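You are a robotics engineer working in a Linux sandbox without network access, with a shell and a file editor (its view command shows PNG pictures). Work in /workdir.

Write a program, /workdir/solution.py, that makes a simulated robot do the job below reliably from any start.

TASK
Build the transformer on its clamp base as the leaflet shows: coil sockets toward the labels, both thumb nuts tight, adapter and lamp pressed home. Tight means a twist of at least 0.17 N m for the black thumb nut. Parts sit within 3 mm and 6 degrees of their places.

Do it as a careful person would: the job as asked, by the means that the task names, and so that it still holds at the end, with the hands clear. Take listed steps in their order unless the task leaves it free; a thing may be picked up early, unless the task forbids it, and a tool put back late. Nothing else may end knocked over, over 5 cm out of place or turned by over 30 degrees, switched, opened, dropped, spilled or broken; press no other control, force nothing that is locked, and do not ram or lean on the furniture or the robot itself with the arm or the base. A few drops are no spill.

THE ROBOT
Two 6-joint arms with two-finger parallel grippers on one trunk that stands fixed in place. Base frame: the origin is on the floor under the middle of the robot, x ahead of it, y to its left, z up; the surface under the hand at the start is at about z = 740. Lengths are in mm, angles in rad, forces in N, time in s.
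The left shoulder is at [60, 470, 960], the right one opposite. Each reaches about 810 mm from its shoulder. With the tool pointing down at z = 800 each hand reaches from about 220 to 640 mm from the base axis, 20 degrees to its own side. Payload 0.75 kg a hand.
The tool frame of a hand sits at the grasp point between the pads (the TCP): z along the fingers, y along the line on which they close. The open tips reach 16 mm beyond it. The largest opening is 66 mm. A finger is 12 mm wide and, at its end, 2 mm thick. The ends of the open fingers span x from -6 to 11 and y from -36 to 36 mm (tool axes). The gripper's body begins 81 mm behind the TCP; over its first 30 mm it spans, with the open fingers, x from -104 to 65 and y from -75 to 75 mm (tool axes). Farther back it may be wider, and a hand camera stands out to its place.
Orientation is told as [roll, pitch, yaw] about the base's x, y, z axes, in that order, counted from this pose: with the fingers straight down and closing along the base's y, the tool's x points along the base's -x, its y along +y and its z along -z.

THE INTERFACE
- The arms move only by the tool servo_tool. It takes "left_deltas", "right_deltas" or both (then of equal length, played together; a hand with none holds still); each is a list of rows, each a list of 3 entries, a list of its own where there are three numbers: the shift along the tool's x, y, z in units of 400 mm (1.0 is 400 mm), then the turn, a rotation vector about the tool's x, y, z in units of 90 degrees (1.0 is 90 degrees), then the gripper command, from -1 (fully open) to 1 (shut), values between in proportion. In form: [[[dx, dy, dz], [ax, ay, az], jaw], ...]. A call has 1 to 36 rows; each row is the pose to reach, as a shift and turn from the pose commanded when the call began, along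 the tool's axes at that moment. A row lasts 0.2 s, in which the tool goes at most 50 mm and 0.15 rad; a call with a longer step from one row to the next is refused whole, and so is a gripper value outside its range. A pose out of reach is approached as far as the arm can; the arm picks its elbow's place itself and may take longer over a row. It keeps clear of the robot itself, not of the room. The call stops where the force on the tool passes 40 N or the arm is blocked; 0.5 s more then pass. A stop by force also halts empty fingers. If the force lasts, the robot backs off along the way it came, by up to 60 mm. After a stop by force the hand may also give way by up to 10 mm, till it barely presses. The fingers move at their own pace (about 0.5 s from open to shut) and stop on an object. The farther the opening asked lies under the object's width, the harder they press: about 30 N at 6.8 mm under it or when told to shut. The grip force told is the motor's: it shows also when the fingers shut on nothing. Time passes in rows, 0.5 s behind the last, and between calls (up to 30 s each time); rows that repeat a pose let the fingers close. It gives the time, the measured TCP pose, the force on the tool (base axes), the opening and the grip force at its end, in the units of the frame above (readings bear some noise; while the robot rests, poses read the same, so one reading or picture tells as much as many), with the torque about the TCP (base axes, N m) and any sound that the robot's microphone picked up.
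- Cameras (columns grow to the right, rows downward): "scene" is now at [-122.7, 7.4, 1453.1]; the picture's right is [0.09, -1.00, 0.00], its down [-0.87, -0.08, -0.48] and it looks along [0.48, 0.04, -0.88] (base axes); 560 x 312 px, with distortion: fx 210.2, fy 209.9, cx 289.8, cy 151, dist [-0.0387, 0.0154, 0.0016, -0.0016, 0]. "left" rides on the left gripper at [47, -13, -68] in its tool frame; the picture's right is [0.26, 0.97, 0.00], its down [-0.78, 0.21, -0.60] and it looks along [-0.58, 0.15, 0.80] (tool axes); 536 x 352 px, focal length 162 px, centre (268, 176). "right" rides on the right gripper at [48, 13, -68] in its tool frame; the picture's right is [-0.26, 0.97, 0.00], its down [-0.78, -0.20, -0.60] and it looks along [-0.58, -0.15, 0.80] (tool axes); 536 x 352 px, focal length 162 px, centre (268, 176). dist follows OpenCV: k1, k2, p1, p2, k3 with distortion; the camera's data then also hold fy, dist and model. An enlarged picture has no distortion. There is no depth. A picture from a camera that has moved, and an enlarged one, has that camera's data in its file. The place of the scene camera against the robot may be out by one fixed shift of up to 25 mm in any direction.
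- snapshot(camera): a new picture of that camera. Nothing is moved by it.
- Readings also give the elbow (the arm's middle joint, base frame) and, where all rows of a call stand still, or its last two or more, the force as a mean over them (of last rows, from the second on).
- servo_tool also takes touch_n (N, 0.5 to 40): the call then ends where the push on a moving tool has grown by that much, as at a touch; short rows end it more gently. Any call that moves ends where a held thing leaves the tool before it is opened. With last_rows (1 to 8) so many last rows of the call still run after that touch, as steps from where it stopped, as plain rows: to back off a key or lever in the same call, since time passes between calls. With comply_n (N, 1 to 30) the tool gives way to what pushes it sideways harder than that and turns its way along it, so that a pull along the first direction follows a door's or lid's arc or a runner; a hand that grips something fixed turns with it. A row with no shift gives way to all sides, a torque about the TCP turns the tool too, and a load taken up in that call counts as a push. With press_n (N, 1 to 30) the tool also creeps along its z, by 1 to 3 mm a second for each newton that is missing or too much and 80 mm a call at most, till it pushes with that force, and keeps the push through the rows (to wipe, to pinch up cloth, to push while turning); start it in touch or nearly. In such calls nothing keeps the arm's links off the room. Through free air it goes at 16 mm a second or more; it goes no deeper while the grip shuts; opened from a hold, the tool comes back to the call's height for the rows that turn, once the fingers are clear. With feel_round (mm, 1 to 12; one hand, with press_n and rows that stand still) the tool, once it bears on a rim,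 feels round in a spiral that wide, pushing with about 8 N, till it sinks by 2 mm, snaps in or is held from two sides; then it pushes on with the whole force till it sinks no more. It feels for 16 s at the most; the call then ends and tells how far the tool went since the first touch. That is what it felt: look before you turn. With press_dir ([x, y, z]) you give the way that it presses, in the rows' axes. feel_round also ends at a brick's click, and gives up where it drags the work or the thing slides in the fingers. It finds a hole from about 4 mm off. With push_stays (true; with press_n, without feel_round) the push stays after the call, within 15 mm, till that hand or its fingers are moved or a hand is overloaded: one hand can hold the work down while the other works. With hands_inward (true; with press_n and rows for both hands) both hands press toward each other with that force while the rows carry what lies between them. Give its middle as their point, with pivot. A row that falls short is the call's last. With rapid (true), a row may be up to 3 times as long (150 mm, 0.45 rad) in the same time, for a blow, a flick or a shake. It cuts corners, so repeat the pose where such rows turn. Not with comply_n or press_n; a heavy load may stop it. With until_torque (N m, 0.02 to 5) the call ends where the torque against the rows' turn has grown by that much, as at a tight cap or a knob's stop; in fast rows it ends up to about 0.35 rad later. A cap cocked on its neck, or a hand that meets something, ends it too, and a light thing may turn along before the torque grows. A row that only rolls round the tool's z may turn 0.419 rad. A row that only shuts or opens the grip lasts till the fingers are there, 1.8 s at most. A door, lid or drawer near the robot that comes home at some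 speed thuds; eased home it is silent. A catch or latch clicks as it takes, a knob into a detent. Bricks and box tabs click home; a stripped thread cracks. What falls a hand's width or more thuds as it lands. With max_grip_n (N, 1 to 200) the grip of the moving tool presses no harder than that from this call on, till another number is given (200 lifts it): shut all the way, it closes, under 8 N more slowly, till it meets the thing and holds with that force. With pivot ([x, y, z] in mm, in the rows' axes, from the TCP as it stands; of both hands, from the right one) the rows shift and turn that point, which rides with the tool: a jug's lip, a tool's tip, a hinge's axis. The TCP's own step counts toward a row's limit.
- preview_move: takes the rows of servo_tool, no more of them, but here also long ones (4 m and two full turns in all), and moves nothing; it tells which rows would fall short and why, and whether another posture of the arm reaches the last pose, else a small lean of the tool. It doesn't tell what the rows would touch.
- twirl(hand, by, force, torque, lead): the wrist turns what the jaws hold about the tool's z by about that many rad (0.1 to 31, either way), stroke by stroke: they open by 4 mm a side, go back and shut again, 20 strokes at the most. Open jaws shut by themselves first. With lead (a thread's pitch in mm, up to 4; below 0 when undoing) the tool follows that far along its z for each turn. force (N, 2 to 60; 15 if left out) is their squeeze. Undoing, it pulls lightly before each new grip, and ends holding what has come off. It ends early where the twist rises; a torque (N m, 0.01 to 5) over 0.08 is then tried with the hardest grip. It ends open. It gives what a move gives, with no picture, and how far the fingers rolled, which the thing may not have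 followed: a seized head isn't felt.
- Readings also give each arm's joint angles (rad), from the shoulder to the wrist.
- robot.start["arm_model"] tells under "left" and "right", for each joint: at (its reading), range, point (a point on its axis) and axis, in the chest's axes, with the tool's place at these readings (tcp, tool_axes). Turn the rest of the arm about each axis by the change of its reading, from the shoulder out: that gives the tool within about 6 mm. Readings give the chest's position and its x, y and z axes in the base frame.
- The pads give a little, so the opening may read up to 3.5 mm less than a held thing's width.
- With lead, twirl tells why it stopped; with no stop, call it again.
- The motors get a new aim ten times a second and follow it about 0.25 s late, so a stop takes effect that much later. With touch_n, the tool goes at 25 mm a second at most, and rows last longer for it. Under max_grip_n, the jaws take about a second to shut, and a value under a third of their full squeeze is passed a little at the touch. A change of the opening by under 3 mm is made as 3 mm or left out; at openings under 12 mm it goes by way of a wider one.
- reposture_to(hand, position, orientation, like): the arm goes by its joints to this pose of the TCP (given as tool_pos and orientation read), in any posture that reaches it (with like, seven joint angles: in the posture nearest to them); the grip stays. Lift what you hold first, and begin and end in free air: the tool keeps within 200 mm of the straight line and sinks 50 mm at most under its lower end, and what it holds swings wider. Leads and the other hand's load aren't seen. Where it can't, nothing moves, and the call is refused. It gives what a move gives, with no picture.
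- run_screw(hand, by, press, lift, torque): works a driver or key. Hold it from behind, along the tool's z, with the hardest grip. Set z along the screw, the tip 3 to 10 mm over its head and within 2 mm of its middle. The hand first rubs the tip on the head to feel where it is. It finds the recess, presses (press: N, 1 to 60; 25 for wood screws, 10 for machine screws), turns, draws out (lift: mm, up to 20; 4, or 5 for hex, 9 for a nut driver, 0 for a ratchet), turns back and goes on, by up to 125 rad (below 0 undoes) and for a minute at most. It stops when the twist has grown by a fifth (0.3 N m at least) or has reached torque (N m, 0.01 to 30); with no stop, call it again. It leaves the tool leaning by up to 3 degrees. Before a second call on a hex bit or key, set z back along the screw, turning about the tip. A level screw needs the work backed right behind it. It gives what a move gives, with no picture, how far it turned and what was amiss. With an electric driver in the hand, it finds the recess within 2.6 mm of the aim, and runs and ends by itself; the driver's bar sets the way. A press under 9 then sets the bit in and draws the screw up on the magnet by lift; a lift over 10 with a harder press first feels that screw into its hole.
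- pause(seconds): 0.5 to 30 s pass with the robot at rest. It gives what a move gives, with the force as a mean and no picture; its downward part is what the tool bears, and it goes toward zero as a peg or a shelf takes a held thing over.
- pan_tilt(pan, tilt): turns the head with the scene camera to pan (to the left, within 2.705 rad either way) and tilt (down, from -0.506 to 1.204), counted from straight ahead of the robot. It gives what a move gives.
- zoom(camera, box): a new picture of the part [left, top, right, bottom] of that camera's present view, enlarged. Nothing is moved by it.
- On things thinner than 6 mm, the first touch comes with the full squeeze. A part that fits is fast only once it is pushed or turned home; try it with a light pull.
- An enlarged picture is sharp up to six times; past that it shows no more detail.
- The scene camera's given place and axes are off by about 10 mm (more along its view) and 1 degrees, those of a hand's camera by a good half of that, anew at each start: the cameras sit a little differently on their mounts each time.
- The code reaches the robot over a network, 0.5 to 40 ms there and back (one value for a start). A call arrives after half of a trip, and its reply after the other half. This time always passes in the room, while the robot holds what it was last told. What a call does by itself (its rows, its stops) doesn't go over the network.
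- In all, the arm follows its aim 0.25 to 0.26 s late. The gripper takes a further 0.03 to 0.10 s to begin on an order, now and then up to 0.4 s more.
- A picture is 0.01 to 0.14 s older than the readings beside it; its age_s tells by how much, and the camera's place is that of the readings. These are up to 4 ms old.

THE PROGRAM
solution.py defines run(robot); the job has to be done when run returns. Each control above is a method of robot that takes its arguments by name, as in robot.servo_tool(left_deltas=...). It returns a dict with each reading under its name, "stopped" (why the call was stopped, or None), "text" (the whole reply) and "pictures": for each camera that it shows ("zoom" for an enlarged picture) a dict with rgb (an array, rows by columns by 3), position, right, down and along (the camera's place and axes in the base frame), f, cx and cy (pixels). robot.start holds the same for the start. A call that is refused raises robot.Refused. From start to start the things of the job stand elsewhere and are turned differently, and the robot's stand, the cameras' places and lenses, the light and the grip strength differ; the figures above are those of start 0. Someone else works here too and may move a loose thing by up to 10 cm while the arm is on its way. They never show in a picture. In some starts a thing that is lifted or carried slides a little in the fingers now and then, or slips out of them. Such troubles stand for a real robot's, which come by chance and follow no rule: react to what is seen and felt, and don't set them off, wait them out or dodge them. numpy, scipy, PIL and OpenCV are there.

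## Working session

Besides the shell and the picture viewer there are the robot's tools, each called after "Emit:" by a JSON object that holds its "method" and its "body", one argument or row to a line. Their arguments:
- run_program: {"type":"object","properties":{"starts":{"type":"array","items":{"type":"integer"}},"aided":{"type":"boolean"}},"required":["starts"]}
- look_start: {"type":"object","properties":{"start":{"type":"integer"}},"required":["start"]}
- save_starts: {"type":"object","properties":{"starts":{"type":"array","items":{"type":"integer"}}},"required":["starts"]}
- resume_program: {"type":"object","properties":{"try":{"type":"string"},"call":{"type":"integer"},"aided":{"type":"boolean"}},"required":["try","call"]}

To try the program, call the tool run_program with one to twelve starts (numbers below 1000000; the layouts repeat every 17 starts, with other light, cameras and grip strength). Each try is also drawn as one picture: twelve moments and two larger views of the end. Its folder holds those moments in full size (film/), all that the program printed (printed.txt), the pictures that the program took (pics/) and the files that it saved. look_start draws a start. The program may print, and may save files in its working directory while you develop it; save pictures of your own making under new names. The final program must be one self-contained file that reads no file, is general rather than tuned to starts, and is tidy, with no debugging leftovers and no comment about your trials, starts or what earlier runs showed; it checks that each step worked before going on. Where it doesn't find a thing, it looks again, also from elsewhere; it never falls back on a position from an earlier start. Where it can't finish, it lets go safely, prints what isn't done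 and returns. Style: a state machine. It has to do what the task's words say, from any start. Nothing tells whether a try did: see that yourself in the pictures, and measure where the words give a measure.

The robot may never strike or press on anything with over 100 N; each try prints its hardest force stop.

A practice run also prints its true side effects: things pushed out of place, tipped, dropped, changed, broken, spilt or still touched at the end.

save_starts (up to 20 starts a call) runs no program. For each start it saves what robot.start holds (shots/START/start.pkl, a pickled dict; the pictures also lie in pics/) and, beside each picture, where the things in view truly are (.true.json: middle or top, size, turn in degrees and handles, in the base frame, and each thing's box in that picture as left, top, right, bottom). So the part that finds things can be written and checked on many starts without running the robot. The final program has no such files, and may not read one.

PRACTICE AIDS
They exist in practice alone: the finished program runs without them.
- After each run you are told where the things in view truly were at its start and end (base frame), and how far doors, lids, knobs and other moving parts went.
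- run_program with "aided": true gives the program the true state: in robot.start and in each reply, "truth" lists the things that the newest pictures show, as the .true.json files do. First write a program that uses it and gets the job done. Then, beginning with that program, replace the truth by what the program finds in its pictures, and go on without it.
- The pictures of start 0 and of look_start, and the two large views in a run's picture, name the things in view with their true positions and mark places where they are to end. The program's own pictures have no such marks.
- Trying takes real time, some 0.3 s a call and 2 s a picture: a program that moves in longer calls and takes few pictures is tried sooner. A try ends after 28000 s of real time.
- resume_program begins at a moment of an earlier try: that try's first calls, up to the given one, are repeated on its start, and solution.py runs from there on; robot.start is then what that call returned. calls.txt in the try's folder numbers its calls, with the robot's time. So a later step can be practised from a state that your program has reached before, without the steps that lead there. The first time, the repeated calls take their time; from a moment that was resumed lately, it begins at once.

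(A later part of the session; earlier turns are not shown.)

```bash
cd /workdir && cat src/c_vision.py src/d_belief.py
```

```text
# ---------------------------------------------------------------------------
# Pictures, and fitting a shape's edges to one
# ---------------------------------------------------------------------------

MAT_RGB = np.array([71.0, 112.0, 86.0])
PAINTS = {
    "red": lambda r, g, b: ramp(r / g, 1.7, 2.3) * ramp(r, 25, 45),
    "blue": lambda r, g, b: ramp(b / g, 1.3, 1.55) * ramp(b / r, 1.7, 2.2) * ramp(b, 25, 45),
    "navy": lambda r, g, b: ramp(b / r, 0.9, 1.2) * ramp(b / g, 0.9, 1.02) * ramp(g, 130, 100),
    "copper": lambda r, g, b: ramp(r / g, 1.3, 1.7) * ramp(g, 80, 55),
    "black": lambda r, g, b: ramp(g, 80, 55) * ramp(r / b, 1.9, 1.5) * ramp(g / r, 1.4, 1.2),
    "iron": lambda r, g, b: np.maximum(
        ramp(np.maximum(r, g), 68, 48) * ramp(r / g, 1.9, 1.5) * ramp(b / g, 1.4, 1.2),
        ramp(r / b, 1.9, 1.5) * ramp(g / r, 1.42, 1.15) * ramp(b / r, 1.25, 1.1) * ramp(g, 150, 120)),
    "white": lambda r, g, b: ramp(r / b, 1.75, 1.45) * ramp(g / r, 1.2, 1.08) * ramp(r, 70, 110),
    "bulb": lambda r, g, b: ramp(r / b, 1.3, 1.5) * ramp(r / g, 1.27, 1.17) * ramp(g / r, 1.1, 1.0),
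    "wood": lambda r, g, b: (ramp(r / b, 1.55, 1.9) * ramp(r / g, 1.08, 1.2) * ramp(r / g, 1.9, 1.6)
                             * ramp(r, 45, 70)),
    "mat": lambda r, g, b: ramp(g / r, 1.2, 1.42) * ramp(g / b, 1.05, 1.2) * ramp(g, 35, 55),
    "finger": lambda r, g, b: ramp(np.maximum(np.maximum(r, g), b), 85, 60),
    "steel": lambda r, g, b: np.full_like(r, 0.6),
}


class View:
    """One picture, with colours scaled so that the mat looks like MAT_RGB."""

    def __init__(self, picture, gain=1.0):
        self.f, self.centre = picture["f"], np.array([picture["cx"], picture["cy"]]) - 0.5
        self.rgb = cv2.GaussianBlur((picture["rgb"] * gain).astype(np.float32), (0, 0), 0.7)
        self.size = np.array(self.rgb.shape[1::-1])
        axes = np.array([picture["right"], picture["down"], picture["along"]]).T
        self.told = pose(picture["position"], Rotation.from_matrix(axes).as_matrix())
        self._paints = {}

    def paint(self, name):
        if name not in self._paints:
            self._paints[name] = PAINTS[name](*cv2.split(self.rgb + 4)).astype(np.float32)
        return self._paints[name]

    def project(self, points):
        return self.f * points[..., :2] / np.maximum(points[..., 2:], 1e-3) + self.centre

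    def rays(self, pixels):
        xy = (np.asarray(pixels, float) - self.centre) / self.f
        return np.concatenate([xy, np.ones_like(xy[..., :1])], -1)

    def holds(self, pixels, border=0):
        return ((pixels >= border) & (pixels <= self.size - 1 - border)).all(-1)


def sample(image, pixels):
    pixels = np.ascontiguousarray(pixels, np.float32)
    return cv2.remap(image, pixels, None, cv2.INTER_LINEAR, borderMode=cv2.BORDER_REPLICATE)


class Outline:
    """The visible edge points of a shape at the pose T in the camera's frame.

    blockers lists (shape, pose in the camera's frame, margin) of what may hide them."""

    def __init__(self, view, shape, T, blockers=(), spacing=3.0):
        eye = inv(T)[:3, 3]
        sight = unit(eye - shape.point)
        front1, front2 = (shape.face1 * sight).sum(1), (shape.face2 * sight).sum(1)
        rim = front1 * front2 < 0
        crease = (front1 > 0.08) & (front2 > 0.08) & ~shape.smooth
        out = unit(np.cross(shape.tangent, sight))
        out *= np.where((out * shape.out).sum(1) < 0, -1, 1)[:, None]
        bulge = np.where(rim[:, None], out, shape.out) - shape.face1 - shape.face2
        local = shape.point + shape.rounding[:, None] * bulge
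        seen = apply(T, local)
        pixel = view.project(seen)
        index = np.flatnonzero((rim | crease) & (seen[:, 2] > 10) & view.holds(pixel, 3)
                               & (np.abs((shape.tangent * sight).sum(1)) < 0.97))
        run = unit(view.project(apply(T, local[index] + 0.1 * shape.tangent[index])) - pixel[index])
        cell = np.c_[pixel[index] / spacing, 4 * shape.out[index]].round()
        keep = np.sort(np.unique(cell, axis=0, return_index=True)[1])
        keep = keep[~shape.hides(eye, shape.point[index[keep]] + 0.1 * shape.out[index[keep]], -0.05)]
        self.unblocked = len(keep)
        for other, place, margin in blockers:
            back = inv(place)
            keep = keep[~other.hides(back[:3, 3], apply(back, seen[index[keep]]), margin)]
        self.index = index = index[keep]
        self.local, self.seen, self.pixel, self.run = local[index], seen[index], pixel[index], run[keep]
        self.rim, self.inside, self.outside = rim[index], shape.inside[index], shape.outside[index]
        facing = np.where(rim, np.maximum(front1, front2), np.minimum(front1, front2))[index]
        self.inside = np.where((self.inside == "iron") & (facing < 0.4), "steel", self.inside)  # it then mirrors
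        across = self.run[:, ::-1] * (1, -1)
        outward = view.project(apply(T, self.local + 0.1 * out[index])) - self.pixel
        self.across = across * np.where((across * outward).sum(1) < 0, -1, 1)[:, None]
        self.sharp = self.rim | (self.outside != "")
        self.slope = self.slope_along(view, T, self.across)

    def __len__(self):
        return len(self.index)

    def slope_along(self, view, T, way):
        """How far each point moves along way in the picture for a change of the pose."""
        depth = self.seen[:, 2:]
        g = np.c_[way, -(way * self.seen[:, :2] / depth).sum(1)] * view.f / depth @ T[:3, :3]
        return np.c_[g, np.cross(self.local, g)]

    def evidence(self, view, reach):
        """For each point and each offset across its edge, how well the picture shows that edge."""
        offsets = np.arange(-reach - 3, reach + 4)
        line = self.pixel[:, None] + offsets[:, None] * self.across[:, None]
        tone = sum(sample(view.rgb, line + k * self.run[:, None]) for k in (-1.5, 0, 1.5)) / 3
        step = np.linalg.norm(tone[:, 4:-2] - tone[:, 2:-4], axis=2)
        contrast = step / np.sqrt(2 * (tone[:, 4:-2] + tone[:, 2:-4]).mean(2) + 32)
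        colour = np.ones_like(step)
        for name in set(self.inside) - {"steel"}:
            mine = self.inside == name
            paint = sample(view.paint(name), line[mine])
            inner, outer = np.maximum(paint[:, :-6], paint[:, 1:-5]), paint[:, 6:]
            apart = np.where(self.sharp[mine, None], 1 - 0.5 * outer, 0.2 + 0.8 * outer)
            colour[mine] = (0.1 + 0.9 * inner) * apart
        for name in set(self.outside) - {""}:
            mine = self.outside == name
            paint = sample(view.paint(name), line[mine])
            colour[mine] *= 0.3 + 0.7 * np.maximum(paint[:, 6:], paint[:, 5:-1])
        colour[self.inside == "steel"] *= 0.6
        return step, ramp(contrast, 0.25, 1.2) * colour * view.holds(line[:, 3:-3], 1)


class Fit:
    """Fits the pose T of a shape in the camera's frame, given its covariance beforehand."""

    PIXEL_ERROR = 1.6

    def __init__(self, view, shape, T, covariance, blockers=(), seed=0):
        self.view, self.shape, self.blockers = view, shape, blockers
        self.expected, self.T = T, T
        self.covariance, self.firmness = covariance, np.linalg.inv(covariance)
        self.count, self.support, self.visible, self.in_view = 0, 0.0, 0.0, 0
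        self.information, self.pull = np.zeros((6, 6)), np.zeros(6)
        self._search(np.random.default_rng(seed))
        for reach, widths in ((9, (4, 3, 2)), (6, (2, 1.5, 1.1)), (4, (1.1, 0.9, 0.8))):
            if not self._refine(reach, widths):
                break

    @property
    def change(self):
        return change_between(self.expected, self.T)

    @property
    def in_plain_view(self):
        return self.in_view > 30 and self.visible > 0.2

    def _search(self, random):
        """Coarse to fine random search for the pose that puts the edges on likely pixels."""
        scatter = self.covariance * 1.5
        for _ in range(4):
            edge = Outline(self.view, self.shape, self.T, self.blockers, spacing=7)
            if len(edge) < 8:
                return
            doubt = np.sqrt(np.percentile(np.einsum("ij,jk,ik->i", edge.slope, scatter, edge.slope), 75))
            if doubt < 1.5:
                return
            reach = int(min(3 * doubt + 4, 120))
            trust, way = np.where(edge.sharp, 1, 0.4), unit(edge.slope[:, :3])
            rarity = np.einsum("ij,jk,ik->i", way, np.linalg.inv(way.T * trust @ way / trust.sum() + 0.1 * LEVEL), way)
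            score = (edge.evidence(self.view, reach)[1] * (trust * rarity / rarity.mean())[:, None]).astype(np.float32)
            blur = max(1.0, doubt / 4)
            score = cv2.dilate(score, np.ones((1, 2 * int(blur / 1.5) + 1), np.uint8))
            score = cv2.GaussianBlur(score, (0, 1), blur, borderType=cv2.BORDER_REPLICATE)
            offset, mean = self.change, np.zeros(6)
            rows = np.arange(len(edge))
            for count in (2500, 600, 600):
                tries = mean + random.standard_normal((count, 6)) @ np.linalg.cholesky(scatter).T
                tries[0] = mean
                at = np.clip(tries @ edge.slope.T + reach + 0.5, 0, 2 * reach).astype(int)
                cost = np.einsum("ij,jk,ik->i", tries + offset, self.firmness, tries + offset)
                mean = tries[np.argmax(score[rows, at].mean(1) - 0.003 * cost)]
                scatter = scatter * 0.3
            scatter = scatter * 0.16 / 0.3 ** 3
            self.T = nudge(self.T, mean)

    def _refine(self, reach, widths):
        edge = Outline(self.view, self.shape, self.T, self.blockers)
        self.in_view, self.visible = len(edge), len(edge) / max(edge.unblocked, 1)
        if len(edge) < 8:
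            self.count, self.support = 0, 0.0
            return False
        step, score = edge.evidence(self.view, reach + 1)
        before, at, after = step[:, :-2], step[:, 1:-1], step[:, 2:]
        strength = (at >= before) * (at > after) * score[:, 1:-1]
        bend = np.minimum(before - 2 * at + after, -1e-6)
        place = np.arange(-reach, reach + 1) + np.clip(0.5 * (before - after) / bend, -0.5, 0.5)
        trust = np.where(edge.sharp, 1, 0.35) / self.PIXEL_ERROR ** 2
        offset, move = self.change, np.zeros(6)
        for width in np.repeat(widths, 2):
            likely = strength * np.exp(-0.5 * ((place - (edge.slope @ move)[:, None]) / width) ** 2)
            total = likely.sum(1)
            found = (likely * place).sum(1) / (total + 1e-9)
            weight = total / (total + 0.15)
            weighted = edge.slope.T * weight * trust / max(1, width)
            self.information = weighted @ edge.slope
            move = np.linalg.solve(self.information + self.firmness, weighted @ found - self.firmness @ offset)
        self.T = nudge(self.T, move)
        self.pull = (self.information + self.firmness) @ self.change
        self.edge, self.weight = edge, weight  #dev
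        self.count = float(weight.sum())
        self.support = self._weakest_share(unit(edge.slope[:, :3]), trust / trust.max(), weight)
        return True

    @staticmethod
    def _weakest_share(way, trust, found):
        """The share of edges found, among those that tell about a shift in the worst direction."""
        slack = (5 + 0.02 * trust.sum()) * LEVEL
        achieved = way.T * trust * found @ way + np.average(found, weights=trust) * slack
        return float(np.linalg.eigvals(np.linalg.solve(way.T * trust @ way + slack, achieved)).real.min())


# ---------------------------------------------------------------------------
# What the robot believes: a tree of poses under one Kalman filter
# ---------------------------------------------------------------------------

class Belief:
    def __init__(self):
        self.nodes, self.covariance = [], np.zeros((0, 0))

    def add(self, node, covariance):
        self.nodes.append(node)
        self.covariance = np.pad(self.covariance, (0, 6))
        self.covariance[-6:, -6:] = covariance
        return slice(len(self.covariance) - 6, len(self.covariance))

    def slope(self, node):
        """How a node's pose, in world axes, follows the filter's state."""
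        J = np.zeros((6, len(self.covariance)))
        while node:
            J[:, node.slot] = node.slope()
            node = node.parent
        return J

    def link(self, origin, node):
        """The pose of node as seen from origin, its slope and its covariance."""
        H = adjoint(inv(node.place)) @ (self.slope(node) - self.slope(origin))
        covariance = H @ self.covariance @ H.T + spread(0.01, 0.005)
        return (inv(origin.place) if origin else np.eye(4)) @ node.place, H, covariance

    def correct(self, H, information, pull, floor):
        """Takes in a fit; floor is the error that no number of edge points removes."""
        soften = np.linalg.inv(np.eye(6) + information @ floor)
        information, pull = soften @ information, soften @ pull
        cross = self.covariance @ H.T
        gain = cross @ np.linalg.inv(np.eye(6) + information @ H @ cross)
        self.covariance -= gain @ information @ cross.T
        self.covariance = (self.covariance + self.covariance.T) / 2
        change = gain @ pull
        for node in self.nodes:
            node.shift(change[node.slot])


class Node:
    """A pose, given in the frame of its parent."""

    def __init__(self, belief, parent, local, covariance):
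        self.belief, self.parent, self.local = belief, parent, local
        self.slot = belief.add(self, covariance)

    @property
    def place(self):
        return self.parent.place @ self.local if self.parent else self.local

    def slope(self):
        return adjoint(self.place)

    def shift(self, change):
        self.move_axes(nudge(np.eye(4), change))

    def flip(self, R):
        self.move_axes(pose(rotation=R))

    def move_axes(self, T):
        """Moves the node by T; its doubt stays the same as seen from its parent."""
        A, P = adjoint(inv(T)), self.belief.covariance
        self.local = self.local @ T
        P[self.slot] = A @ P[self.slot]
        P[:, self.slot] = P[:, self.slot] @ A.T

    def doubt(self, covariance):
        self.belief.covariance[self.slot, self.slot] += covariance

    def fade(self, kept, covariance):
        """Lets the node's pose relax toward its parent's, and renews its scatter."""
        self.local = nudge(np.eye(4), kept * change_between(np.eye(4), self.local))
        self.belief.covariance[self.slot] *= kept
        self.belief.covariance[:, self.slot] *= kept
        self.doubt((1 - kept ** 2) * covariance)

    def hang_on(self, parent):
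        """Changes the parent and keeps the place."""
        self.local, H, _ = self.belief.link(parent, self)
        self.parent = parent
        P = self.belief.covariance
        P[self.slot] = H @ P
        P[:, self.slot] = P @ H.T

    def tie(self, local, covariance):
        """Takes in that the node can only be near a certain pose in its parent's frame."""
        firmness = np.linalg.inv(covariance)
        H = self.belief.link(self.parent, self)[1]
        self.belief.correct(H, firmness, firmness @ change_between(self.local, local), np.zeros((6, 6)))

    def put(self, parent, local, covariance):
        """Starts afresh from a new pose."""
        self.fade(0, covariance)
        self.parent, self.local = parent, local


class Thing(Node):
    def __init__(self, belief, name, kind):
        super().__init__(belief, None, np.eye(4), spread(1, 1))
        self.name, self.kind, self.known = name, kind, False
        self.haunts = []  # (node, pose on it, covariance): places where it may stand but could not have fallen to rest

    @property
    def shape(self):
        return self.kind.shape

    @property
    def root(self):
        """The lowest of the things that it is built on."""
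        return self.parent.root if isinstance(self.parent, Thing) else self

    @property
    def middle(self):
        return apply(self.place, self.shape.middle)
```

```bash
cd /workdir && cat src/e_arm.py
```

```text
# ---------------------------------------------------------------------------
# Kinematics, for whole arrays of postures at once
# ---------------------------------------------------------------------------

SHOULDERS = {"left": np.array([60.0, 470.0, 960.0]), "right": np.array([60.0, -470.0, 960.0])}
UPPER_ARM, ELBOW_SET, FOREARM, HAND_LENGTH = np.hypot(60, 300), np.arctan2(60, 300), 300.0, 199.7
TOOL_IN_WRIST, TOOL_DOWN = rot_y(90 * DEG), rot_y(np.pi)
LOWEST = np.array([-2.0, -1.5, 0.42, -2.9, 0.22, -2.95])
HIGHEST = np.array([2.0, 1.15, 2.95, 2.9, 2.0, 2.95])


def spin(axis, angles):
    i, j = (axis + 1) % 3, (axis + 2) % 3
    R = np.zeros(np.shape(angles) + (3, 3))
    R[..., axis, axis] = 1
    R[..., i, i] = R[..., j, j] = np.cos(angles)
    R[..., j, i] = np.sin(angles)
    R[..., i, j] = -R[..., j, i]
    return R


def chain(q):
    """Tool pose, elbow, wrist and joint axes, from the shoulder."""
    q = np.moveaxis(np.asarray(q, float), -1, 0)
    waist = spin(2, q[0])
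    elbow = waist @ spin(1, q[1]) @ np.array([60.0, 0, 300])
    forearm = waist @ spin(1, q[1] + q[2] - 90 * DEG)
    wrist = elbow + FOREARM * forearm[..., 0]
    pitched = forearm @ spin(0, q[3]) @ spin(1, q[4])
    T = np.zeros(q.shape[1:] + (4, 4))
    T[..., :3, :3] = pitched @ spin(0, q[5]) @ TOOL_IN_WRIST
    T[..., :3, 3], T[..., 3, 3] = wrist + HAND_LENGTH * pitched[..., 0], 1
    axes = [waist[..., 2], waist[..., 1], waist[..., 1], forearm[..., 0], pitched[..., 1], pitched[..., 0]]
    return T, elbow, wrist, np.stack(axes, -2)


def forward(q):
    return chain(q)[0]


def jacobian(q):
    """Change of the tool's pose, along its own axes, per change of each joint."""
    T, elbow, wrist, axes = chain(q)
    levers = T[:3, 3] - np.array([np.zeros(3), np.zeros(3), elbow, wrist, wrist, wrist])
    return np.hstack([np.cross(axes, levers) @ T[:3, :3], axes @ T[:3, :3]]).T


def inverse(T):
    """Joint angles with the elbow up and the wrist bent forward; a stretched arm if out of reach."""
    wrist = T[..., :3, 3] - HAND_LENGTH * T[..., :3, 2]
    out, up = np.hypot(wrist[..., 0], wrist[..., 1]), wrist[..., 2]
    cosine = (out ** 2 + up ** 2 - UPPER_ARM ** 2 - FOREARM ** 2) / (2 * UPPER_ARM * FOREARM)
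    bend = np.arccos(np.clip(cosine, -1, 0.99))
    waist = np.arctan2(wrist[..., 1], wrist[..., 0])
    lift = np.arctan2(out, up) - np.arctan2(FOREARM * np.sin(bend), UPPER_ARM + FOREARM * np.cos(bend))
    M = np.swapaxes(spin(2, waist) @ spin(1, lift + bend - 90 * DEG), -1, -2) @ T[..., :3, :3] @ TOOL_IN_WRIST.T
    return np.stack([waist, lift - ELBOW_SET, bend + ELBOW_SET, np.arctan2(M[..., 1, 0], -M[..., 2, 0]),
                     np.arccos(np.clip(M[..., 0, 0], -1, 1)), np.arctan2(M[..., 0, 1], M[..., 0, 2])], -1)


def strain(q, leeway=0.0):
    """A cost that rises toward the limits of the joints and is infinite near them."""
    spare = np.minimum(q - LOWEST, HIGHEST - q) - (0, 0.03, 0.1, 0.1, 0.08, 0.1)
    cost = (ramp(spare, 0.35, 0) ** 2).sum(-1) + 0.04 * q[..., 3] ** 2
    return np.where((spare > -leeway).all(-1), cost, np.inf)


def blend(A, B, part):
    return nudge(A, part * change_between(A, B))


# ---------------------------------------------------------------------------
# Driving an arm
# ---------------------------------------------------------------------------

class Setback(Exception):
    """A step has not worked; the job may go on after a fresh look."""


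class Linkage(Node):
    """The joints: their readings, and the offsets by which the true angles differ."""

    def __init__(self, belief, root, read):
        self.belief, self.parent, self.read, self.offsets = belief, root, read, np.zeros(6)
        self.slot = belief.add(self, np.diag([0.02, 0.02, 0.02, 0.03, 0.03, 0.04]) ** 2)

    @property
    def local(self):
        return forward(self.read + self.offsets)

    def slope(self):
        return adjoint(self.place) @ jacobian(self.read + self.offsets)

    def shift(self, change):
        self.offsets = self.offsets + change


class Drive:
    """How far the aim must lead each soft joint: its sag, plus its friction in the way it moves.

    A Kalman filter learns the rest: a drift of the tool's pose that changes as the aim moves on,
    and for each joint an offset and more or less friction."""

    STIFFNESS = np.array([100.0, 265, 227, 50, 100, 20])  # N m / rad
    SAG = np.array([0, 26, 9.5, 38, 17.6, 0]) / 1000  # rad, with the hand 500 mm out from the joint
    FRICTION = np.array([2.3, 2.9, 2.8, 2.3, 2.9, 2.6]) / 1000
    LOAD_FRICTION = np.array([0, 17.3, 5.6, 0, 0, 0]) / 1000
    SCATTER = np.diag(np.repeat([0.7, 0.002, 0.001, 0.0007], [3, 3, 6, 6]) ** 2)
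    MEMORY = np.repeat([30.0, 1000, 1e5], 6)  # mm

    def __init__(self):
        self.learned, self.covariance = np.zeros(18), self.SCATTER.copy()

    def slope(self, q, way):
        to_tool = np.kron(np.eye(2), forward(q)[:3, :3].T)
        return np.c_[np.linalg.solve(jacobian(q), to_tool), np.eye(6), np.diag(way)]

    def lead(self, q, way, push, weight):
        """push is the force that the tool is to exert and weight what it carries, in N."""
        T, elbow, wrist, axes = chain(q)
        joints = np.array([np.zeros(3), np.zeros(3), elbow, wrist, wrist, wrist])
        lever = (np.cross((wrist + T[:3, 3]) / 2 - joints, UP) * axes).sum(1) / 500
        bend = jacobian(q)[:3].T @ ((push + weight * UP) @ T[:3, :3]) / 1000 / self.STIFFNESS
        friction = self.FRICTION + self.LOAD_FRICTION * np.abs(lever) * (1 + weight / 25)
        return self.SAG * lever + bend + way * friction + self.slope(q, way) @ self.learned

    def forget(self, distance):
        kept = np.exp(-distance / self.MEMORY)
        self.learned *= kept
        self.covariance = self.covariance * np.outer(kept, kept) + self.SCATTER * (1 - kept ** 2)

    def learn(self, q, way, moved, shortfall):
        """Returns the part of the joints' shortfall that is real, not rounding of the encoders."""
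        H = self.slope(q, way) * moved[:, None]
        cross = self.covariance @ H.T
        gain = cross @ np.linalg.inv(H @ cross + 0.001 ** 2 * np.eye(6))
        self.learned += gain @ shortfall
        self.covariance -= gain @ cross.T
        return H @ gain @ shortfall


class Arm:
    CAMERAS = {
        "left": pose((47.4, -12.5, -68), Rotation.from_euler("ZX", (75.16, -36.63), degrees=True).as_matrix()),
        "right": pose((47.3, 12.5, -67.8), Rotation.from_euler("ZX", (104.84, -36.62), degrees=True).as_matrix())}
    SLACK = spread(0.7, 0.2)
    ROUNDING = 0.0014  # of the joint readings

    def __init__(self, robot, side, belief):
        self.robot, self.side = robot, side
        self.root = Node(belief, None, pose(SHOULDERS[side]), spread((3, 3, 4), 0.3))
        self.joints = Linkage(belief, self.root, self.reading(robot.start))
        self.tool = Node(belief, self.joints, np.eye(4), self.SLACK)
        self.camera = Node(belief, self.tool, self.CAMERAS[side], spread((4, 4, 9), 0.6))
        self.drive, self.push, self.way = Drive(), np.zeros(3), np.zeros(6)
        self.aim = self.goal = self.joints.read
        self.jaw, self.load, self.reply, self.synced = FULL_OPENING, None, robot.start, False
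        self.grudges = []  # poses of the tool at which something has failed

    @property
    def place(self):
        return self.tool.place

    @property
    def opening(self):
        return self.reply[self.side + "_gripper_width"]

    @property
    def posture(self):
        return self.joints.read + self.joints.offsets

    @property
    def twist(self):
        """The torque against a clockwise roll."""
        return -self.place[:3, 2] @ self.reply[self.side + "_wrist_torque"]

    def reading(self, reply):
        """The joint readings, refined by the finer reading of the tool's pose."""
        mirror = -1 if self.side == "left" else 1
        q = np.delete(reply[self.side + "_joint angles"], 2) * (mirror, 1, 1, mirror, 1, mirror)
        told = pose(reply[self.side + "_tool_pos"] - SHOULDERS[self.side],
                    Rotation.from_euler("xyz", reply[self.side + "_orientation"]).as_matrix() @ TOOL_DOWN)
        weights = np.array([0.004] * 3 + [1.0] * 3)
        J, miss = jacobian(q) * weights[:, None], change_between(forward(q), told) * weights
        return q + np.linalg.solve(J.T @ J + np.eye(6), J.T @ miss)

    def take_over(self):
        """Sets the servo's aim to a known pose near the present one, as rows count from it."""
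        aim = self.aim_for(self.joints.read, np.zeros(6))
        T = forward(aim)
        try:
            self.reply = self.robot.reposture_to(
                hand=self.side, position=(T[:3, 3] + SHOULDERS[self.side]).tolist(),
                orientation=Rotation.from_matrix(T[:3, :3] @ TOOL_DOWN).as_euler("xyz").tolist(),
                like=list(self.reply[self.side + "_joint angles"]))
        except self.robot.Refused:
            return
        self.aim, self.way, self.goal, self.synced = aim, np.zeros(6), self.joints.read, True
        self.check_stop()
        self.note(self.reading(self.reply))

    def check_stop(self):
        """After a stop the servo aims at the pose in which the arm has come to rest."""
        if self.reply["stopped"]:
            self.aim = self.goal = self.reading(self.reply)
            self.note(self.aim)
            self.synced = False
            raise Setback(f"the {self.side} arm was stopped: {self.reply['stopped']}")

    def posture_for(self, T):
        return inverse(inv(self.root.place) @ T @ inv(self.tool.local))

    def place_at(self, q):
        return self.root.place @ forward(q) @ self.tool.local

    def send(self, aims, jaws=None, **options):
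        """Plays one row for each aim, split into as many rows and calls as the servo needs."""
        rows, last = [], self.aim
        for aim, jaw in zip(aims, jaws or [self.jaw] * len(aims)):
            step = change_between(forward(last), forward(aim))
            pure_roll = norm(step[:5] * (1, 1, 1, 200, 200)) < 1e-6
            count = int(max(norm(step[:3]) / 47, norm(step[3:]) / (0.41 if pure_roll else 0.142))) + 1
            rows += [(last + (aim - last) * (k + 1) / count, jaw) for k in range(count)]
            last = aim
        while rows:
            origin, deltas = forward(self.aim), []
            while rows and len(deltas) < 36 and not (deltas and norm(deltas[-1][1]) > 1.7):
                self.aim, self.jaw = rows.pop(0)
                step = change_between(origin, forward(self.aim))
                deltas.append([list(step[:3] / 400), list(step[3:] / (90 * DEG)), 1 - 2 * self.jaw / FULL_OPENING])
            self.reply = self.robot.servo_tool(**{self.side + "_deltas": deltas}, **options)
            self.check_stop()
        return self.reading(self.reply)

    def note(self, read):
        distance = norm((read - self.joints.read) * (500, 500, 300, 200, 200, 100))
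        self.tool.fade(np.exp(-distance / 100), self.SLACK)
        self.tool.doubt(spread(0.4, 0.1))
        self.joints.read = read

    def aim_for(self, goal, way):
        return goal + self.drive.lead(goal, way, self.push, self.load.kind.weight if self.load else 0)

    def follow(self, postures, free=True, dwell=0):
        """Goes through the postures, a row for each. A move that is not free may meet resistance."""
        start = last = self.joints.read if free else self.goal
        rows, way = [], self.way
        for goal in np.asarray(postures) - self.joints.offsets:
            moving = np.abs(goal - last) > 0.0003
            way, last = np.where(moving, np.sign(goal - last), way), np.where(moving, goal, last)
            rows.append((goal, way))
        step = change_between(forward(self.aim), forward(self.aim_for(goal, way)))
        self.drive.forget(norm(step[:3]) + 380 * norm(step[3:]) + 0.5)
        read = self.send([self.aim_for(*row) for row in rows + rows[-1:] * dwell])
        self.goal, self.way = goal, way
        if free and self.synced:
            moved = last != start
            real = self.drive.learn(goal, way, moved, goal - read)
            read = np.clip(np.where(moved, goal - real, start), read - self.ROUNDING, read + self.ROUNDING)
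        self.note(read)

    def travel(self, waypoints):
        """Goes along straight lines in joint space, easing in and out of each."""
        postures, last = [], self.posture
        for q in waypoints:
            along_way = forward(np.linspace(last, q, 8))
            steps = np.array([change_between(a, b) for a, b in zip(along_way, along_way[1:])])
            rows = max(np.linalg.norm(steps[:, :3], axis=1).sum() / 34, np.linalg.norm(steps[:, 3:], axis=1).sum() / 0.115,
                       np.abs(q - last).max() / 0.14)
            speed = np.minimum(np.minimum(np.arange(int(rows) + 3) + 1, np.arange(int(rows) + 3)[::-1] + 0.7), 3)
            postures += [last + (q - last) * part for part in speed.cumsum() / speed.sum()]
            last = q
        self.follow(postures, dwell=1)

    def slide(self, T, pace=10.0, free=True, dwell=0):
        """Takes the tool straight to T at pace mm a row."""
        start = self.place if free else self.place_at(self.goal + self.joints.offsets)
        step = change_between(start, T)
        count = int(max(norm(step[:3]), 120 * norm(step[3:])) / pace) + 1
        postures = np.array([self.posture_for(blend(start, T, (k + 1) / count)) for k in range(count)])
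        beyond = np.maximum(LOWEST - postures, postures - HIGHEST).max() > 0.07
        if beyond or np.abs(np.diff(postures, axis=0, prepend=[self.posture])).max() > 1:
            raise Setback(f"the {self.side} arm cannot reach")
        self.follow(postures, free, dwell)

    def roll(self, angle, pace=0.41, **options):
        """Turns the last joint alone to an angle."""
        way = np.r_[self.way[:5], np.sign(angle - self.posture[5])]
        goal = np.r_[self.goal[:5], angle - self.joints.offsets[5]]
        aim = np.r_[self.aim[:5], self.aim_for(goal, way)[5]]
        read = self.send(np.linspace(self.aim, aim, int(abs(aim[5] - self.aim[5]) / pace) + 2)[1:], **options)
        self.goal, self.way = goal, way
        self.note(np.clip(np.r_[self.joints.read[:5], goal[5]], read - self.ROUNDING, read + self.ROUNDING))

    def squeeze(self, opening, **options):
        """Opens or shuts the fingers and leaves the aim as it is."""
        read = self.send([self.aim] * 2, [opening] * 2, **options)
        self.note(np.clip(self.joints.read, read - self.ROUNDING, read + self.ROUNDING))

    def set_jaw(self, opening, **options):
        """Opens or shuts the fingers while the joints rest in the middle of their friction."""
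        self.way, self.goal = np.zeros(6), self.joints.read
        aim = self.aim_for(self.goal, self.way)
        opening = float(np.clip(opening, 0, FULL_OPENING))
        read = self.send([aim] * 3, [self.jaw, opening, opening], **options)
        self.note(np.clip(self.goal, read - self.ROUNDING, read + self.ROUNDING))
```

```bash
cd /workdir && cat src/f_plan.py src/g_eyes.py
```

```text
# ---------------------------------------------------------------------------
# Free space, as a map of heights
# ---------------------------------------------------------------------------

class Ground:
    """The height of the table and the things on it, for each square mm."""

    CORNER, SIZE = np.array([100, -620]), np.array([800, 1280])
    ROBOT_PLATFORM = 165, 835.0

    def __init__(self, things):
        self.heights = np.full(self.SIZE, TABLE_TOP, np.float32)
        self.heights[:self.ROBOT_PLATFORM[0] - self.CORNER[0]] = self.ROBOT_PLATFORM[1]
        for thing in things:
            for solid in thing.shape.solids:
                self._raise(solid, thing.place)

    def _raise(self, solid, T):
        corners = self.cell(apply(T, solid.corners))
        (x0, y0), (x1, y1) = corners.min(0), corners.max(0) + 1
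        x, y = np.arange(x0, x1)[:, None] + self.CORNER[0], np.arange(y0, y1) + self.CORNER[1]
        top, bottom = np.inf, -np.inf
        for a, b, c, d in solid.planes @ inv(T):
            level = -(a * x + b * y + d) / (max(c, 1e-6) if c >= 0 else min(c, -1e-6))
            top, bottom = (np.minimum(top, level), bottom) if c >= 0 else (top, np.maximum(bottom, level))
        patch = self.heights[x0:x1, y0:y1]
        np.maximum(patch, np.where(top > bottom, top, 0), out=patch)

    def cell(self, points):
        return np.clip((points[..., :2] - self.CORNER + 0.5).astype(np.int32), 0, self.SIZE - 1)

    def under(self, points):
        cell = self.cell(points)
        return self.heights[cell[..., 0], cell[..., 1]]

    def settle(self, kind, T):
        """The pose in which a thing dropped at T comes to rest, and whether it lies flat there."""
        for _ in range(3):
            points, centre = apply(T, kind.skin), apply(T, kind.balance)
            floor = self.under(points)
            if np.ptp(floor) < 0.5 and _ == 0:
                return shifted(T, UP * (floor - points[:, 2]).max()), True
            levers = np.c_[np.ones(len(points)), (points - centre)[:, :2]]
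            lift, a, b = linprog([1, 0, 0], -levers, points[:, 2] - floor, bounds=[(None, None)] + [(-0.15, 0.15)] * 2).x
            T = pose(centre + lift * UP, turn((b, -a, 0))) @ pose(-centre) @ T
        return T, False


class Space(Ground):
    """The ground grown by several margins, to test points for the room they have."""

    ROOMS = np.array([1, 3, 6, 9, 12, 18, 36, 48, 60, 72])

    def __init__(self, things):
        super().__init__(things)
        grown, layers = self.heights, []
        cross, square = (cv2.getStructuringElement(shape, (3, 3)) for shape in (cv2.MORPH_CROSS, cv2.MORPH_RECT))
        for room in range(1, self.ROOMS[-1] + 1):
            grown = cv2.dilate(grown, square) + 1 if room % 3 == 1 else np.maximum(cv2.dilate(grown, cross), grown + 1)
            if room in self.ROOMS:
                layers.append((grown * 16).astype(np.int16))
        self.layers = np.stack(layers).ravel()

    def grown(self, points, room, wider=0):
        """The height under points of the ground grown by room; wider goes that many layers further."""
        layer = np.clip(np.searchsorted(self.ROOMS, room) + wider, 0, len(self.ROOMS) - 1)
        cell = self.cell(points)
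        return self.layers[(layer * self.SIZE[0] + cell[..., 0]) * self.SIZE[1] + cell[..., 1]] / np.float32(16)

    def cramped(self, points, room, wider=0):
        return self.grown(points, room, wider) > points[..., 2]


def carried(T, points):
    """The points of a body at each of the poses T."""
    return points.astype(np.float32) @ np.swapaxes(T[:, :3, :3], 1, 2).astype(np.float32) + T[:, None, :3, 3].astype(np.float32)


def body(arm, q, opening):
    """Points on the hand and along the forearm for each of the postures, and the room they need."""
    T, elbow, wrist, _ = chain(q)
    skin, room = hand_skin(arm.side, 2 * round(opening / 2 + 0.3))
    hand = carried(arm.root.place @ T, np.vstack([skin, [(0, 0, -150), (0, 0, -175)]]))
    forearm = apply(arm.root.place, wrist[:, None] + np.linspace(0, 1, 8)[:, None] * (elbow - wrist)[:, None])
    return np.concatenate([hand, forearm.astype(np.float32)], 1), np.r_[room, 36, 36, np.full(8, 48)]


def posture_costs(space, arm, T, opening, lift, lenient=False):
    """What it costs to stand at each tool pose and to rise from it by lift; infinite if that cannot be."""
    q, above, leeway = arm.posture_for(T), arm.posture_for(pose(lift * UP) @ T), 0.08 * lenient
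    cost = np.maximum(strain(q, leeway), strain(above, leeway)) + np.where(np.abs(q - above).max(1) < 0.7 + leeway, 0, np.inf)
    for grudge in arm.grudges:
        cost += np.exp(-(((T - grudge) * (2, 2, 2, 0.02)) ** 2).sum((1, 2)))
    possible = np.flatnonzero(np.isfinite(cost))
    for batch in np.array_split(possible, len(possible) // 1000 + 1):
        points, room = body(arm, q[batch], opening)
        hit = space.cramped(points[:, room > lenient], room[room > lenient], -lenient).any(1)
        cost[batch[hit]] = np.inf
        points = points[~hit]
        cost[batch[~hit]] += 0.1 * np.sqrt(space.cramped(points, room, 1).sum(1)) + 0.04 * np.sqrt(space.cramped(points, room, 2).sum(1))
    return cost


# ---------------------------------------------------------------------------
# Paths through free space
# ---------------------------------------------------------------------------

def raised(arm, q, height):
    """The posture with the hand higher up, drawn in toward the shoulder where it must be."""
    T = shifted(forward(q), height * UP)
    wrist = T[:3, 3] - HAND_LENGTH * T[:3, 2]
    limit = np.sqrt(max(max(585, norm(chain(q)[2])) ** 2 - wrist[2] ** 2, 1))
    T[:2, 3] -= unit(wrist[:2]) * max(norm(wrist[:2]) - limit, 0)
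    return np.clip(inverse(T), np.minimum(LOWEST, q), np.maximum(HIGHEST, q))


def plan_path(space, arm, goal):
    """Waypoints from the arm's posture to goal that keep the hand and its load clear."""
    start = arm.posture
    load = apply(arm.load.local, arm.load.kind.skin) if arm.load else np.zeros((0, 3))

    def crowding(a, b):
        """For postures from a to b: whether the arm is cramped, and whether it is near anything."""
        q = np.linspace(a, b, int(norm((b - a) * (600, 600, 450, 230, 230, 120)) / 6) + 2)
        points, room = body(arm, q, arm.opening)
        points = np.concatenate([points, carried(arm.root.place @ forward(q), load)], 1)
        room = np.r_[room, np.ones(len(load))]
        return space.cramped(points, room, -1).any(1), space.cramped(points, np.maximum(room + 6, 12)).any(1)

    def exits(q):
        """Lists of waypoints that lead from q into the open."""
        found = [] if crowding(q, q)[1][0] else [[q]]
        way = [q]
        for height in (25, 55, 95, 145, 205):
            way = way + [raised(arm, q, height)]
            hit, near = crowding(way[-2], way[-1])
            if hit[2:].any():
                break
            if not near[-1]:
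                straight = not crowding(q, way[-1])[0][2:].any() and height < 60
                found.append([q, way[-1]] if straight else [q, way[1], way[-1]] if len(way) < 5 else [q, way[2], way[-1]])
        return found

    def length(way):
        return sum(norm((b - a) * (500, 500, 300, 200, 200, 120)) + 40 for a, b in zip(way, way[1:]))

    if length([start, goal]) < 130 and not crowding(start, goal)[0].any():
        return [goal]
    pairs = sorted(itertools.product(exits(start), exits(goal)), key=lambda p: length(p[0] + p[1][::-1]))
    random = np.random.default_rng(0)
    for out, into in pairs:
        if not crowding(out[-1], into[-1])[1].any():
            return out[1:] + into[::-1]
    for attempt in range(300 if pairs else 0):
        out, into = pairs[random.integers(len(pairs))]
        detour = random.normal((0, -0.3, 0.15, 0, 0, 0), (0.2, 0.25, 0.25, 0.4, 0.4, 0.5)) * (0.5 + attempt / 100)
        via = np.clip((out[-1] + into[-1]) / 2 + detour, LOWEST + 0.1, HIGHEST - 0.1)
        if not crowding(out[-1], via)[1].any() and not crowding(via, into[-1])[1].any():
            return out[1:] + [via] + into[::-1]
    raise Setback(f"no free path for the {arm.side} arm")


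# ---------------------------------------------------------------------------
# Choosing a grasp, and where to set a part down if one grasp cannot do it all
# ---------------------------------------------------------------------------

GRASP_PLAY, RELEASE_PLAY = 10.0, 6.0


class Grasps:
    """All the ways to hold a kind of part: tool poses in the part's frame."""

    def __init__(self, kind):
        rows = []
        for point, axis, width, cost in kind.grips:
            first = unit(np.cross(axis, UP if abs(axis[2]) < 0.5 else X_AXIS))
            for angle, side, depth in itertools.product(np.arange(48) * 7.5 * DEG, SIDES, (6.5, 3.0)):
                z, y = turn(angle * axis) @ first, side * axis
                R = np.c_[np.cross(y, z), y, z]
                rows.append((pose(point + R @ (depth * UP - FINGERTIP), R), point, width, cost + (6.5 - depth) / 7))
        self.kind, self._usable = kind, {}
        self.tool, self.point, self.width, self.cost = map(np.array, zip(*rows))

    def usable(self, up):
        """The grasps that can be taken from above while the part's direction up is up, and their costs."""
        key = tuple(np.round(up, 2) + 0.0)
        if key not in self._usable:
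            axis, upright = self.tool[:, :3, 1], -self.tool[:, :3, 2] @ up
            index = np.flatnonzero((np.abs(axis @ up) < 0.5) & (upright > 0.2))
            index = index[[self._fits(i, up) for i in index]] if len(index) else index
            twist = (np.cross(self.kind.balance - self.point[index], up) * axis[index]).sum(1) * self.kind.weight
            cost = self.cost[index] + 0.7 * (1 - upright[index]) + (twist / 70) ** 2 + 4 * (axis[index] @ up) ** 2
            self._usable[key] = index, cost
        return self._usable[key]

    def _fits(self, i, up):
        skin, room = hand_skin("left", self.width[i])
        points = apply(self.tool[i], skin)
        rise = unit(up - (up @ self.tool[i, :3, 1]) * self.tool[i, :3, 1])
        points = np.vstack([points + height * rise for height in (0, 15, 35)])
        near = np.linalg.norm(points - self.kind.shape.middle, axis=1) < self.kind.shape.radius + 6
        return (self.kind.shape.gap(points[near]) > np.tile(np.where(room > 3, 5, -0.1), 3)[near]).all()


grasps_of = functools.lru_cache(Grasps)


def hold_costs(space, arms, kind, places, play, lift, wanted=None):
    """Costs, for each place, of each pair of an arm and a grasp."""
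    grasps = grasps_of(kind)
    usable = [grasps.usable(T[2, :3]) for T in places]
    at = np.concatenate([np.full(len(index), k) for k, (index, _) in enumerate(usable)])
    index, own = (np.concatenate(column) for column in zip(*usable))
    costs = np.full((len(places), len(arms), len(grasps.tool)), np.inf, np.float32)
    for (a, arm), width in itertools.product(enumerate(arms), set(grasps.width)):
        some = (grasps.width[index] == width) & (True if wanted is None else wanted[a, index])
        T = np.asarray(places)[at[some]] @ grasps.tool[index[some]]
        costs[at[some], a, index[some]] = own[some] + posture_costs(space, arm, T, width + play, lift)
    return costs


def nearest_twin(kind, R, to):
    """The turn R or one that looks the same, whichever tips the part least from the turn to."""
    return max((R @ twin for twin in kind.twins), key=lambda other: other[2] @ to[2] + 0.01 * np.trace(other.T @ to))


def resting_places(space, kind, turns):
    """Poses in which the part can be set down on free patches of the board."""
    free = (np.abs(space.heights - BOARD_TOP) < 0.3).astype(np.uint8)
    room = cv2.distanceTransform(free, cv2.DIST_L2, 3)[::5, ::5]
    cells = np.stack(np.indices(room.shape), -1) * 5 + space.CORNER
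    farthest = np.max([np.linalg.norm(cells - shoulder[:2], axis=2) for shoulder in SHOULDERS.values()], 0)
    merit = np.where(room > 12, np.minimum(room, 45) - farthest / 6, -np.inf)
    places = []
    for _ in range(14):
        if not np.isfinite(merit.max()):
            break
        spot = cells[np.unravel_index(merit.argmax(), merit.shape)]
        merit[np.linalg.norm(cells - spot, axis=2) < 22 + len(places) / len(turns) / 3] = -np.inf
        for R, yaw in itertools.product(turns, np.arange(18) * 20 * DEG):
            R = rot_z(yaw) @ R
            T = pose(np.r_[spot - (R @ kind.shape.middle)[:2], BOARD_TOP - (kind.skin @ R[2]).min()], R)
            skin = apply(T, kind.skin)
            if space.under(skin).min() > BOARD_TOP - 1 and not space.cramped(skin * (1, 1, 0) + (BOARD_TOP + 7) * UP, 6).any():
                places.append(T)
    return places


class Transfer:
    """One pick and place: who takes the part how, and whether to its seat or to a resting place."""

    def __init__(self, arm, grasps, index, to_seat=False, rest=None):
        self.arm, self.to_seat, self.rest = arm, to_seat, rest
        self.grasp, self.point, self.width = grasps.tool[index], grasps.point[index], grasps.width[index]


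def cheapest(costs):
    return np.unravel_index(costs.argmin(), costs.shape)


def plan_removal(space, arms, part):
    """A transfer that only takes the part out of the way."""
    taking = hold_costs(space, arms, part.kind, [part.place], GRASP_PLAY, 40)[0]
    a, g = cheapest(taking)
    return Transfer(arms[a], grasps_of(part.kind), g) if np.isfinite(taking[a, g]) else None


def plan_transfer(space, arms, step):
    """The first transfer of the cheapest chain that brings the step's part to its seat."""
    kind, now, regrasp = step.part.kind, step.part.place, 2.5
    grasps = grasps_of(kind)
    taking = hold_costs(space, arms, kind, [now], GRASP_PLAY, 40)[0]
    goals = [step.goal @ pose(rotation=twin) for twin in kind.twins]
    ending = hold_costs(space, arms, kind, goals, RELEASE_PLAY, step.depth + 14)
    to_go = (ending + np.array([step.awkwardness(goal @ grasps.tool) for goal in goals])[:, None]).min(0)
    a, g = cheapest(taking + to_go)
    best = taking[a, g] + to_go[a, g]
    direct = Transfer(arms[a], grasps, g, to_seat=True) if np.isfinite(best) else None
    if best <= taking.min() + to_go.min() + regrasp:
        return direct

    turns = [nearest_twin(kind, R, now[:3, :3]) for R in kind.rests]
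    nearest = max(range(len(turns)), key=lambda k: turns[k][2] @ now[2, :3])
    for chosen, wanted in (([turns[k] for k in {0, nearest}], np.isfinite(taking) | np.isfinite(to_go)), (turns, None)):
        places = resting_places(space, kind, chosen)
        if not places:
            continue
        holding = hold_costs(space, arms, kind, places, GRASP_PLAY, 40, wanted)
        onward = to_go
        for _ in range(1 if wanted is not None else 3):
            from_place = (holding + onward).min((1, 2)) + regrasp
            setting_down = holding + from_place[:, None, None]
            onward = np.minimum(to_go, setting_down.min(0))
        total = taking + setting_down
        p, a, g = cheapest(total)
        if total[p, a, g] < best:
            return Transfer(arms[a], grasps, g, rest=places[p])
        if direct:
            break
    return direct


def turning_pose(arm, nut):
    """The most upright pose of the hand around a nut, with the last joint in the middle of its range."""
    centre = nut.place[:3, 3]
    out = unit((centre - arm.root.place[:3, 3]) * (1, 1, 0))
    for lean in np.arange(0, 25, 0.5) * DEG:
        y, z = np.cross(UP, out), np.sin(lean) * out - np.cos(lean) * UP
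        T = pose(centre - 13.4 * z, np.c_[np.cross(y, z), y, z])
        if arm.posture_for(T)[2] > 0.6:
            break
    return T


# ---------------------------------------------------------------------------
# Cameras
# ---------------------------------------------------------------------------

class Camera:
    MAX_ZOOM, MAX_PIXELS_PER_MM = 6.0, 4.5

    def __init__(self, robot, name, node):
        picture = robot.start["pictures"][name]
        self.robot, self.name, self.node, self.f = robot, name, node, picture["f"]
        self.size = np.array(picture["rgb"].shape[1::-1], float)
        self.matrix = np.array([(self.f, 0, picture["cx"]), (0, self.f, picture["cy"]), (0, 0, 1)], float)
        self.distortion = np.array(picture.get("dist", np.zeros(5)), float)
        self.gain = np.ones(3)
        self.balance(picture["rgb"])

    def balance(self, rgb):
        """Sets the colour gains from the green mat in a picture."""
        colours = cv2.blur(rgb, (3, 3)).reshape(-1, 3)
        r, g, b = colours.T.astype(float)
        mat = (g > 1.15 * r) & (g > 1.15 * b) & (g > 45)
        if mat.sum() > 1000:
            self.gain = MAT_RGB / np.median(colours[mat], 0)

    def pixels(self, points):
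        seen = apply(inv(self.node.place), points)
        seen[:, 2] = np.maximum(seen[:, 2], 0.3 * np.abs(seen[:, :2]).max(1))
        return cv2.projectPoints(seen, np.zeros(3), np.zeros(3), self.matrix, self.distortion)[0][:, 0]

    def enlarge(self, middle, zoom):
        half = self.size / zoom / 2
        middle = np.clip(middle, half, self.size - half)
        area = np.r_[middle - half, middle + half].clip(0, np.tile(self.size, 2))
        return self.robot.zoom(camera=self.name, box=area.tolist())["pictures"]["zoom"]

    def look_at(self, points, margin=6):
        """The most enlarged view that holds the points."""
        pixels = self.pixels(points).clip(0, self.size)
        closest = self.MAX_PIXELS_PER_MM * norm(points.mean(0) - self.node.place[:3, 3]) / self.f
        zoom = np.clip(min(*self.size / (np.ptp(pixels, axis=0) + 2 * margin), closest), 1, self.MAX_ZOOM)
        return View(self.enlarge((pixels.min(0) + pixels.max(0)) / 2, zoom), self.gain)

    def panorama(self, points, f):
        """One view of the points with focal length f, put together from several pictures."""
        pixels, zoom = self.pixels(points).clip(0, self.size), min(f / self.f, self.MAX_ZOOM)
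        tile = self.size / zoom
        low, high = pixels.min(0) + tile / 2, pixels.max(0) - tile / 2
        counts = np.ceil(np.maximum(high - low, 0) / (0.92 * tile)).astype(int) + 1
        tiles = [self.enlarge(middle, zoom) for middle in itertools.product(*map(np.linspace, low, high, counts))]
        corners = np.array([((0, 0), self.size) - np.array([t["cx"], t["cy"]]) for t in tiles])
        corners *= f / np.array([t["f"] for t in tiles])[:, None, None]
        centre = -corners.min((0, 1))
        size = np.ceil(corners.max((0, 1)) + centre).astype(int)
        rgb = np.zeros((size[1], size[0], 3), np.uint8)
        for t in tiles:
            scale = f / t["f"]
            shift = centre - 0.5 - scale * (np.array([t["cx"], t["cy"]]) - 0.5)
            cv2.warpAffine(t["rgb"], np.c_[scale * np.eye(2), shift], tuple(size), rgb,
                           cv2.INTER_LINEAR, cv2.BORDER_TRANSPARENT)
        return View(dict(tiles[0], rgb=rgb, f=f, cx=centre[0], cy=centre[1]), self.gain)
```

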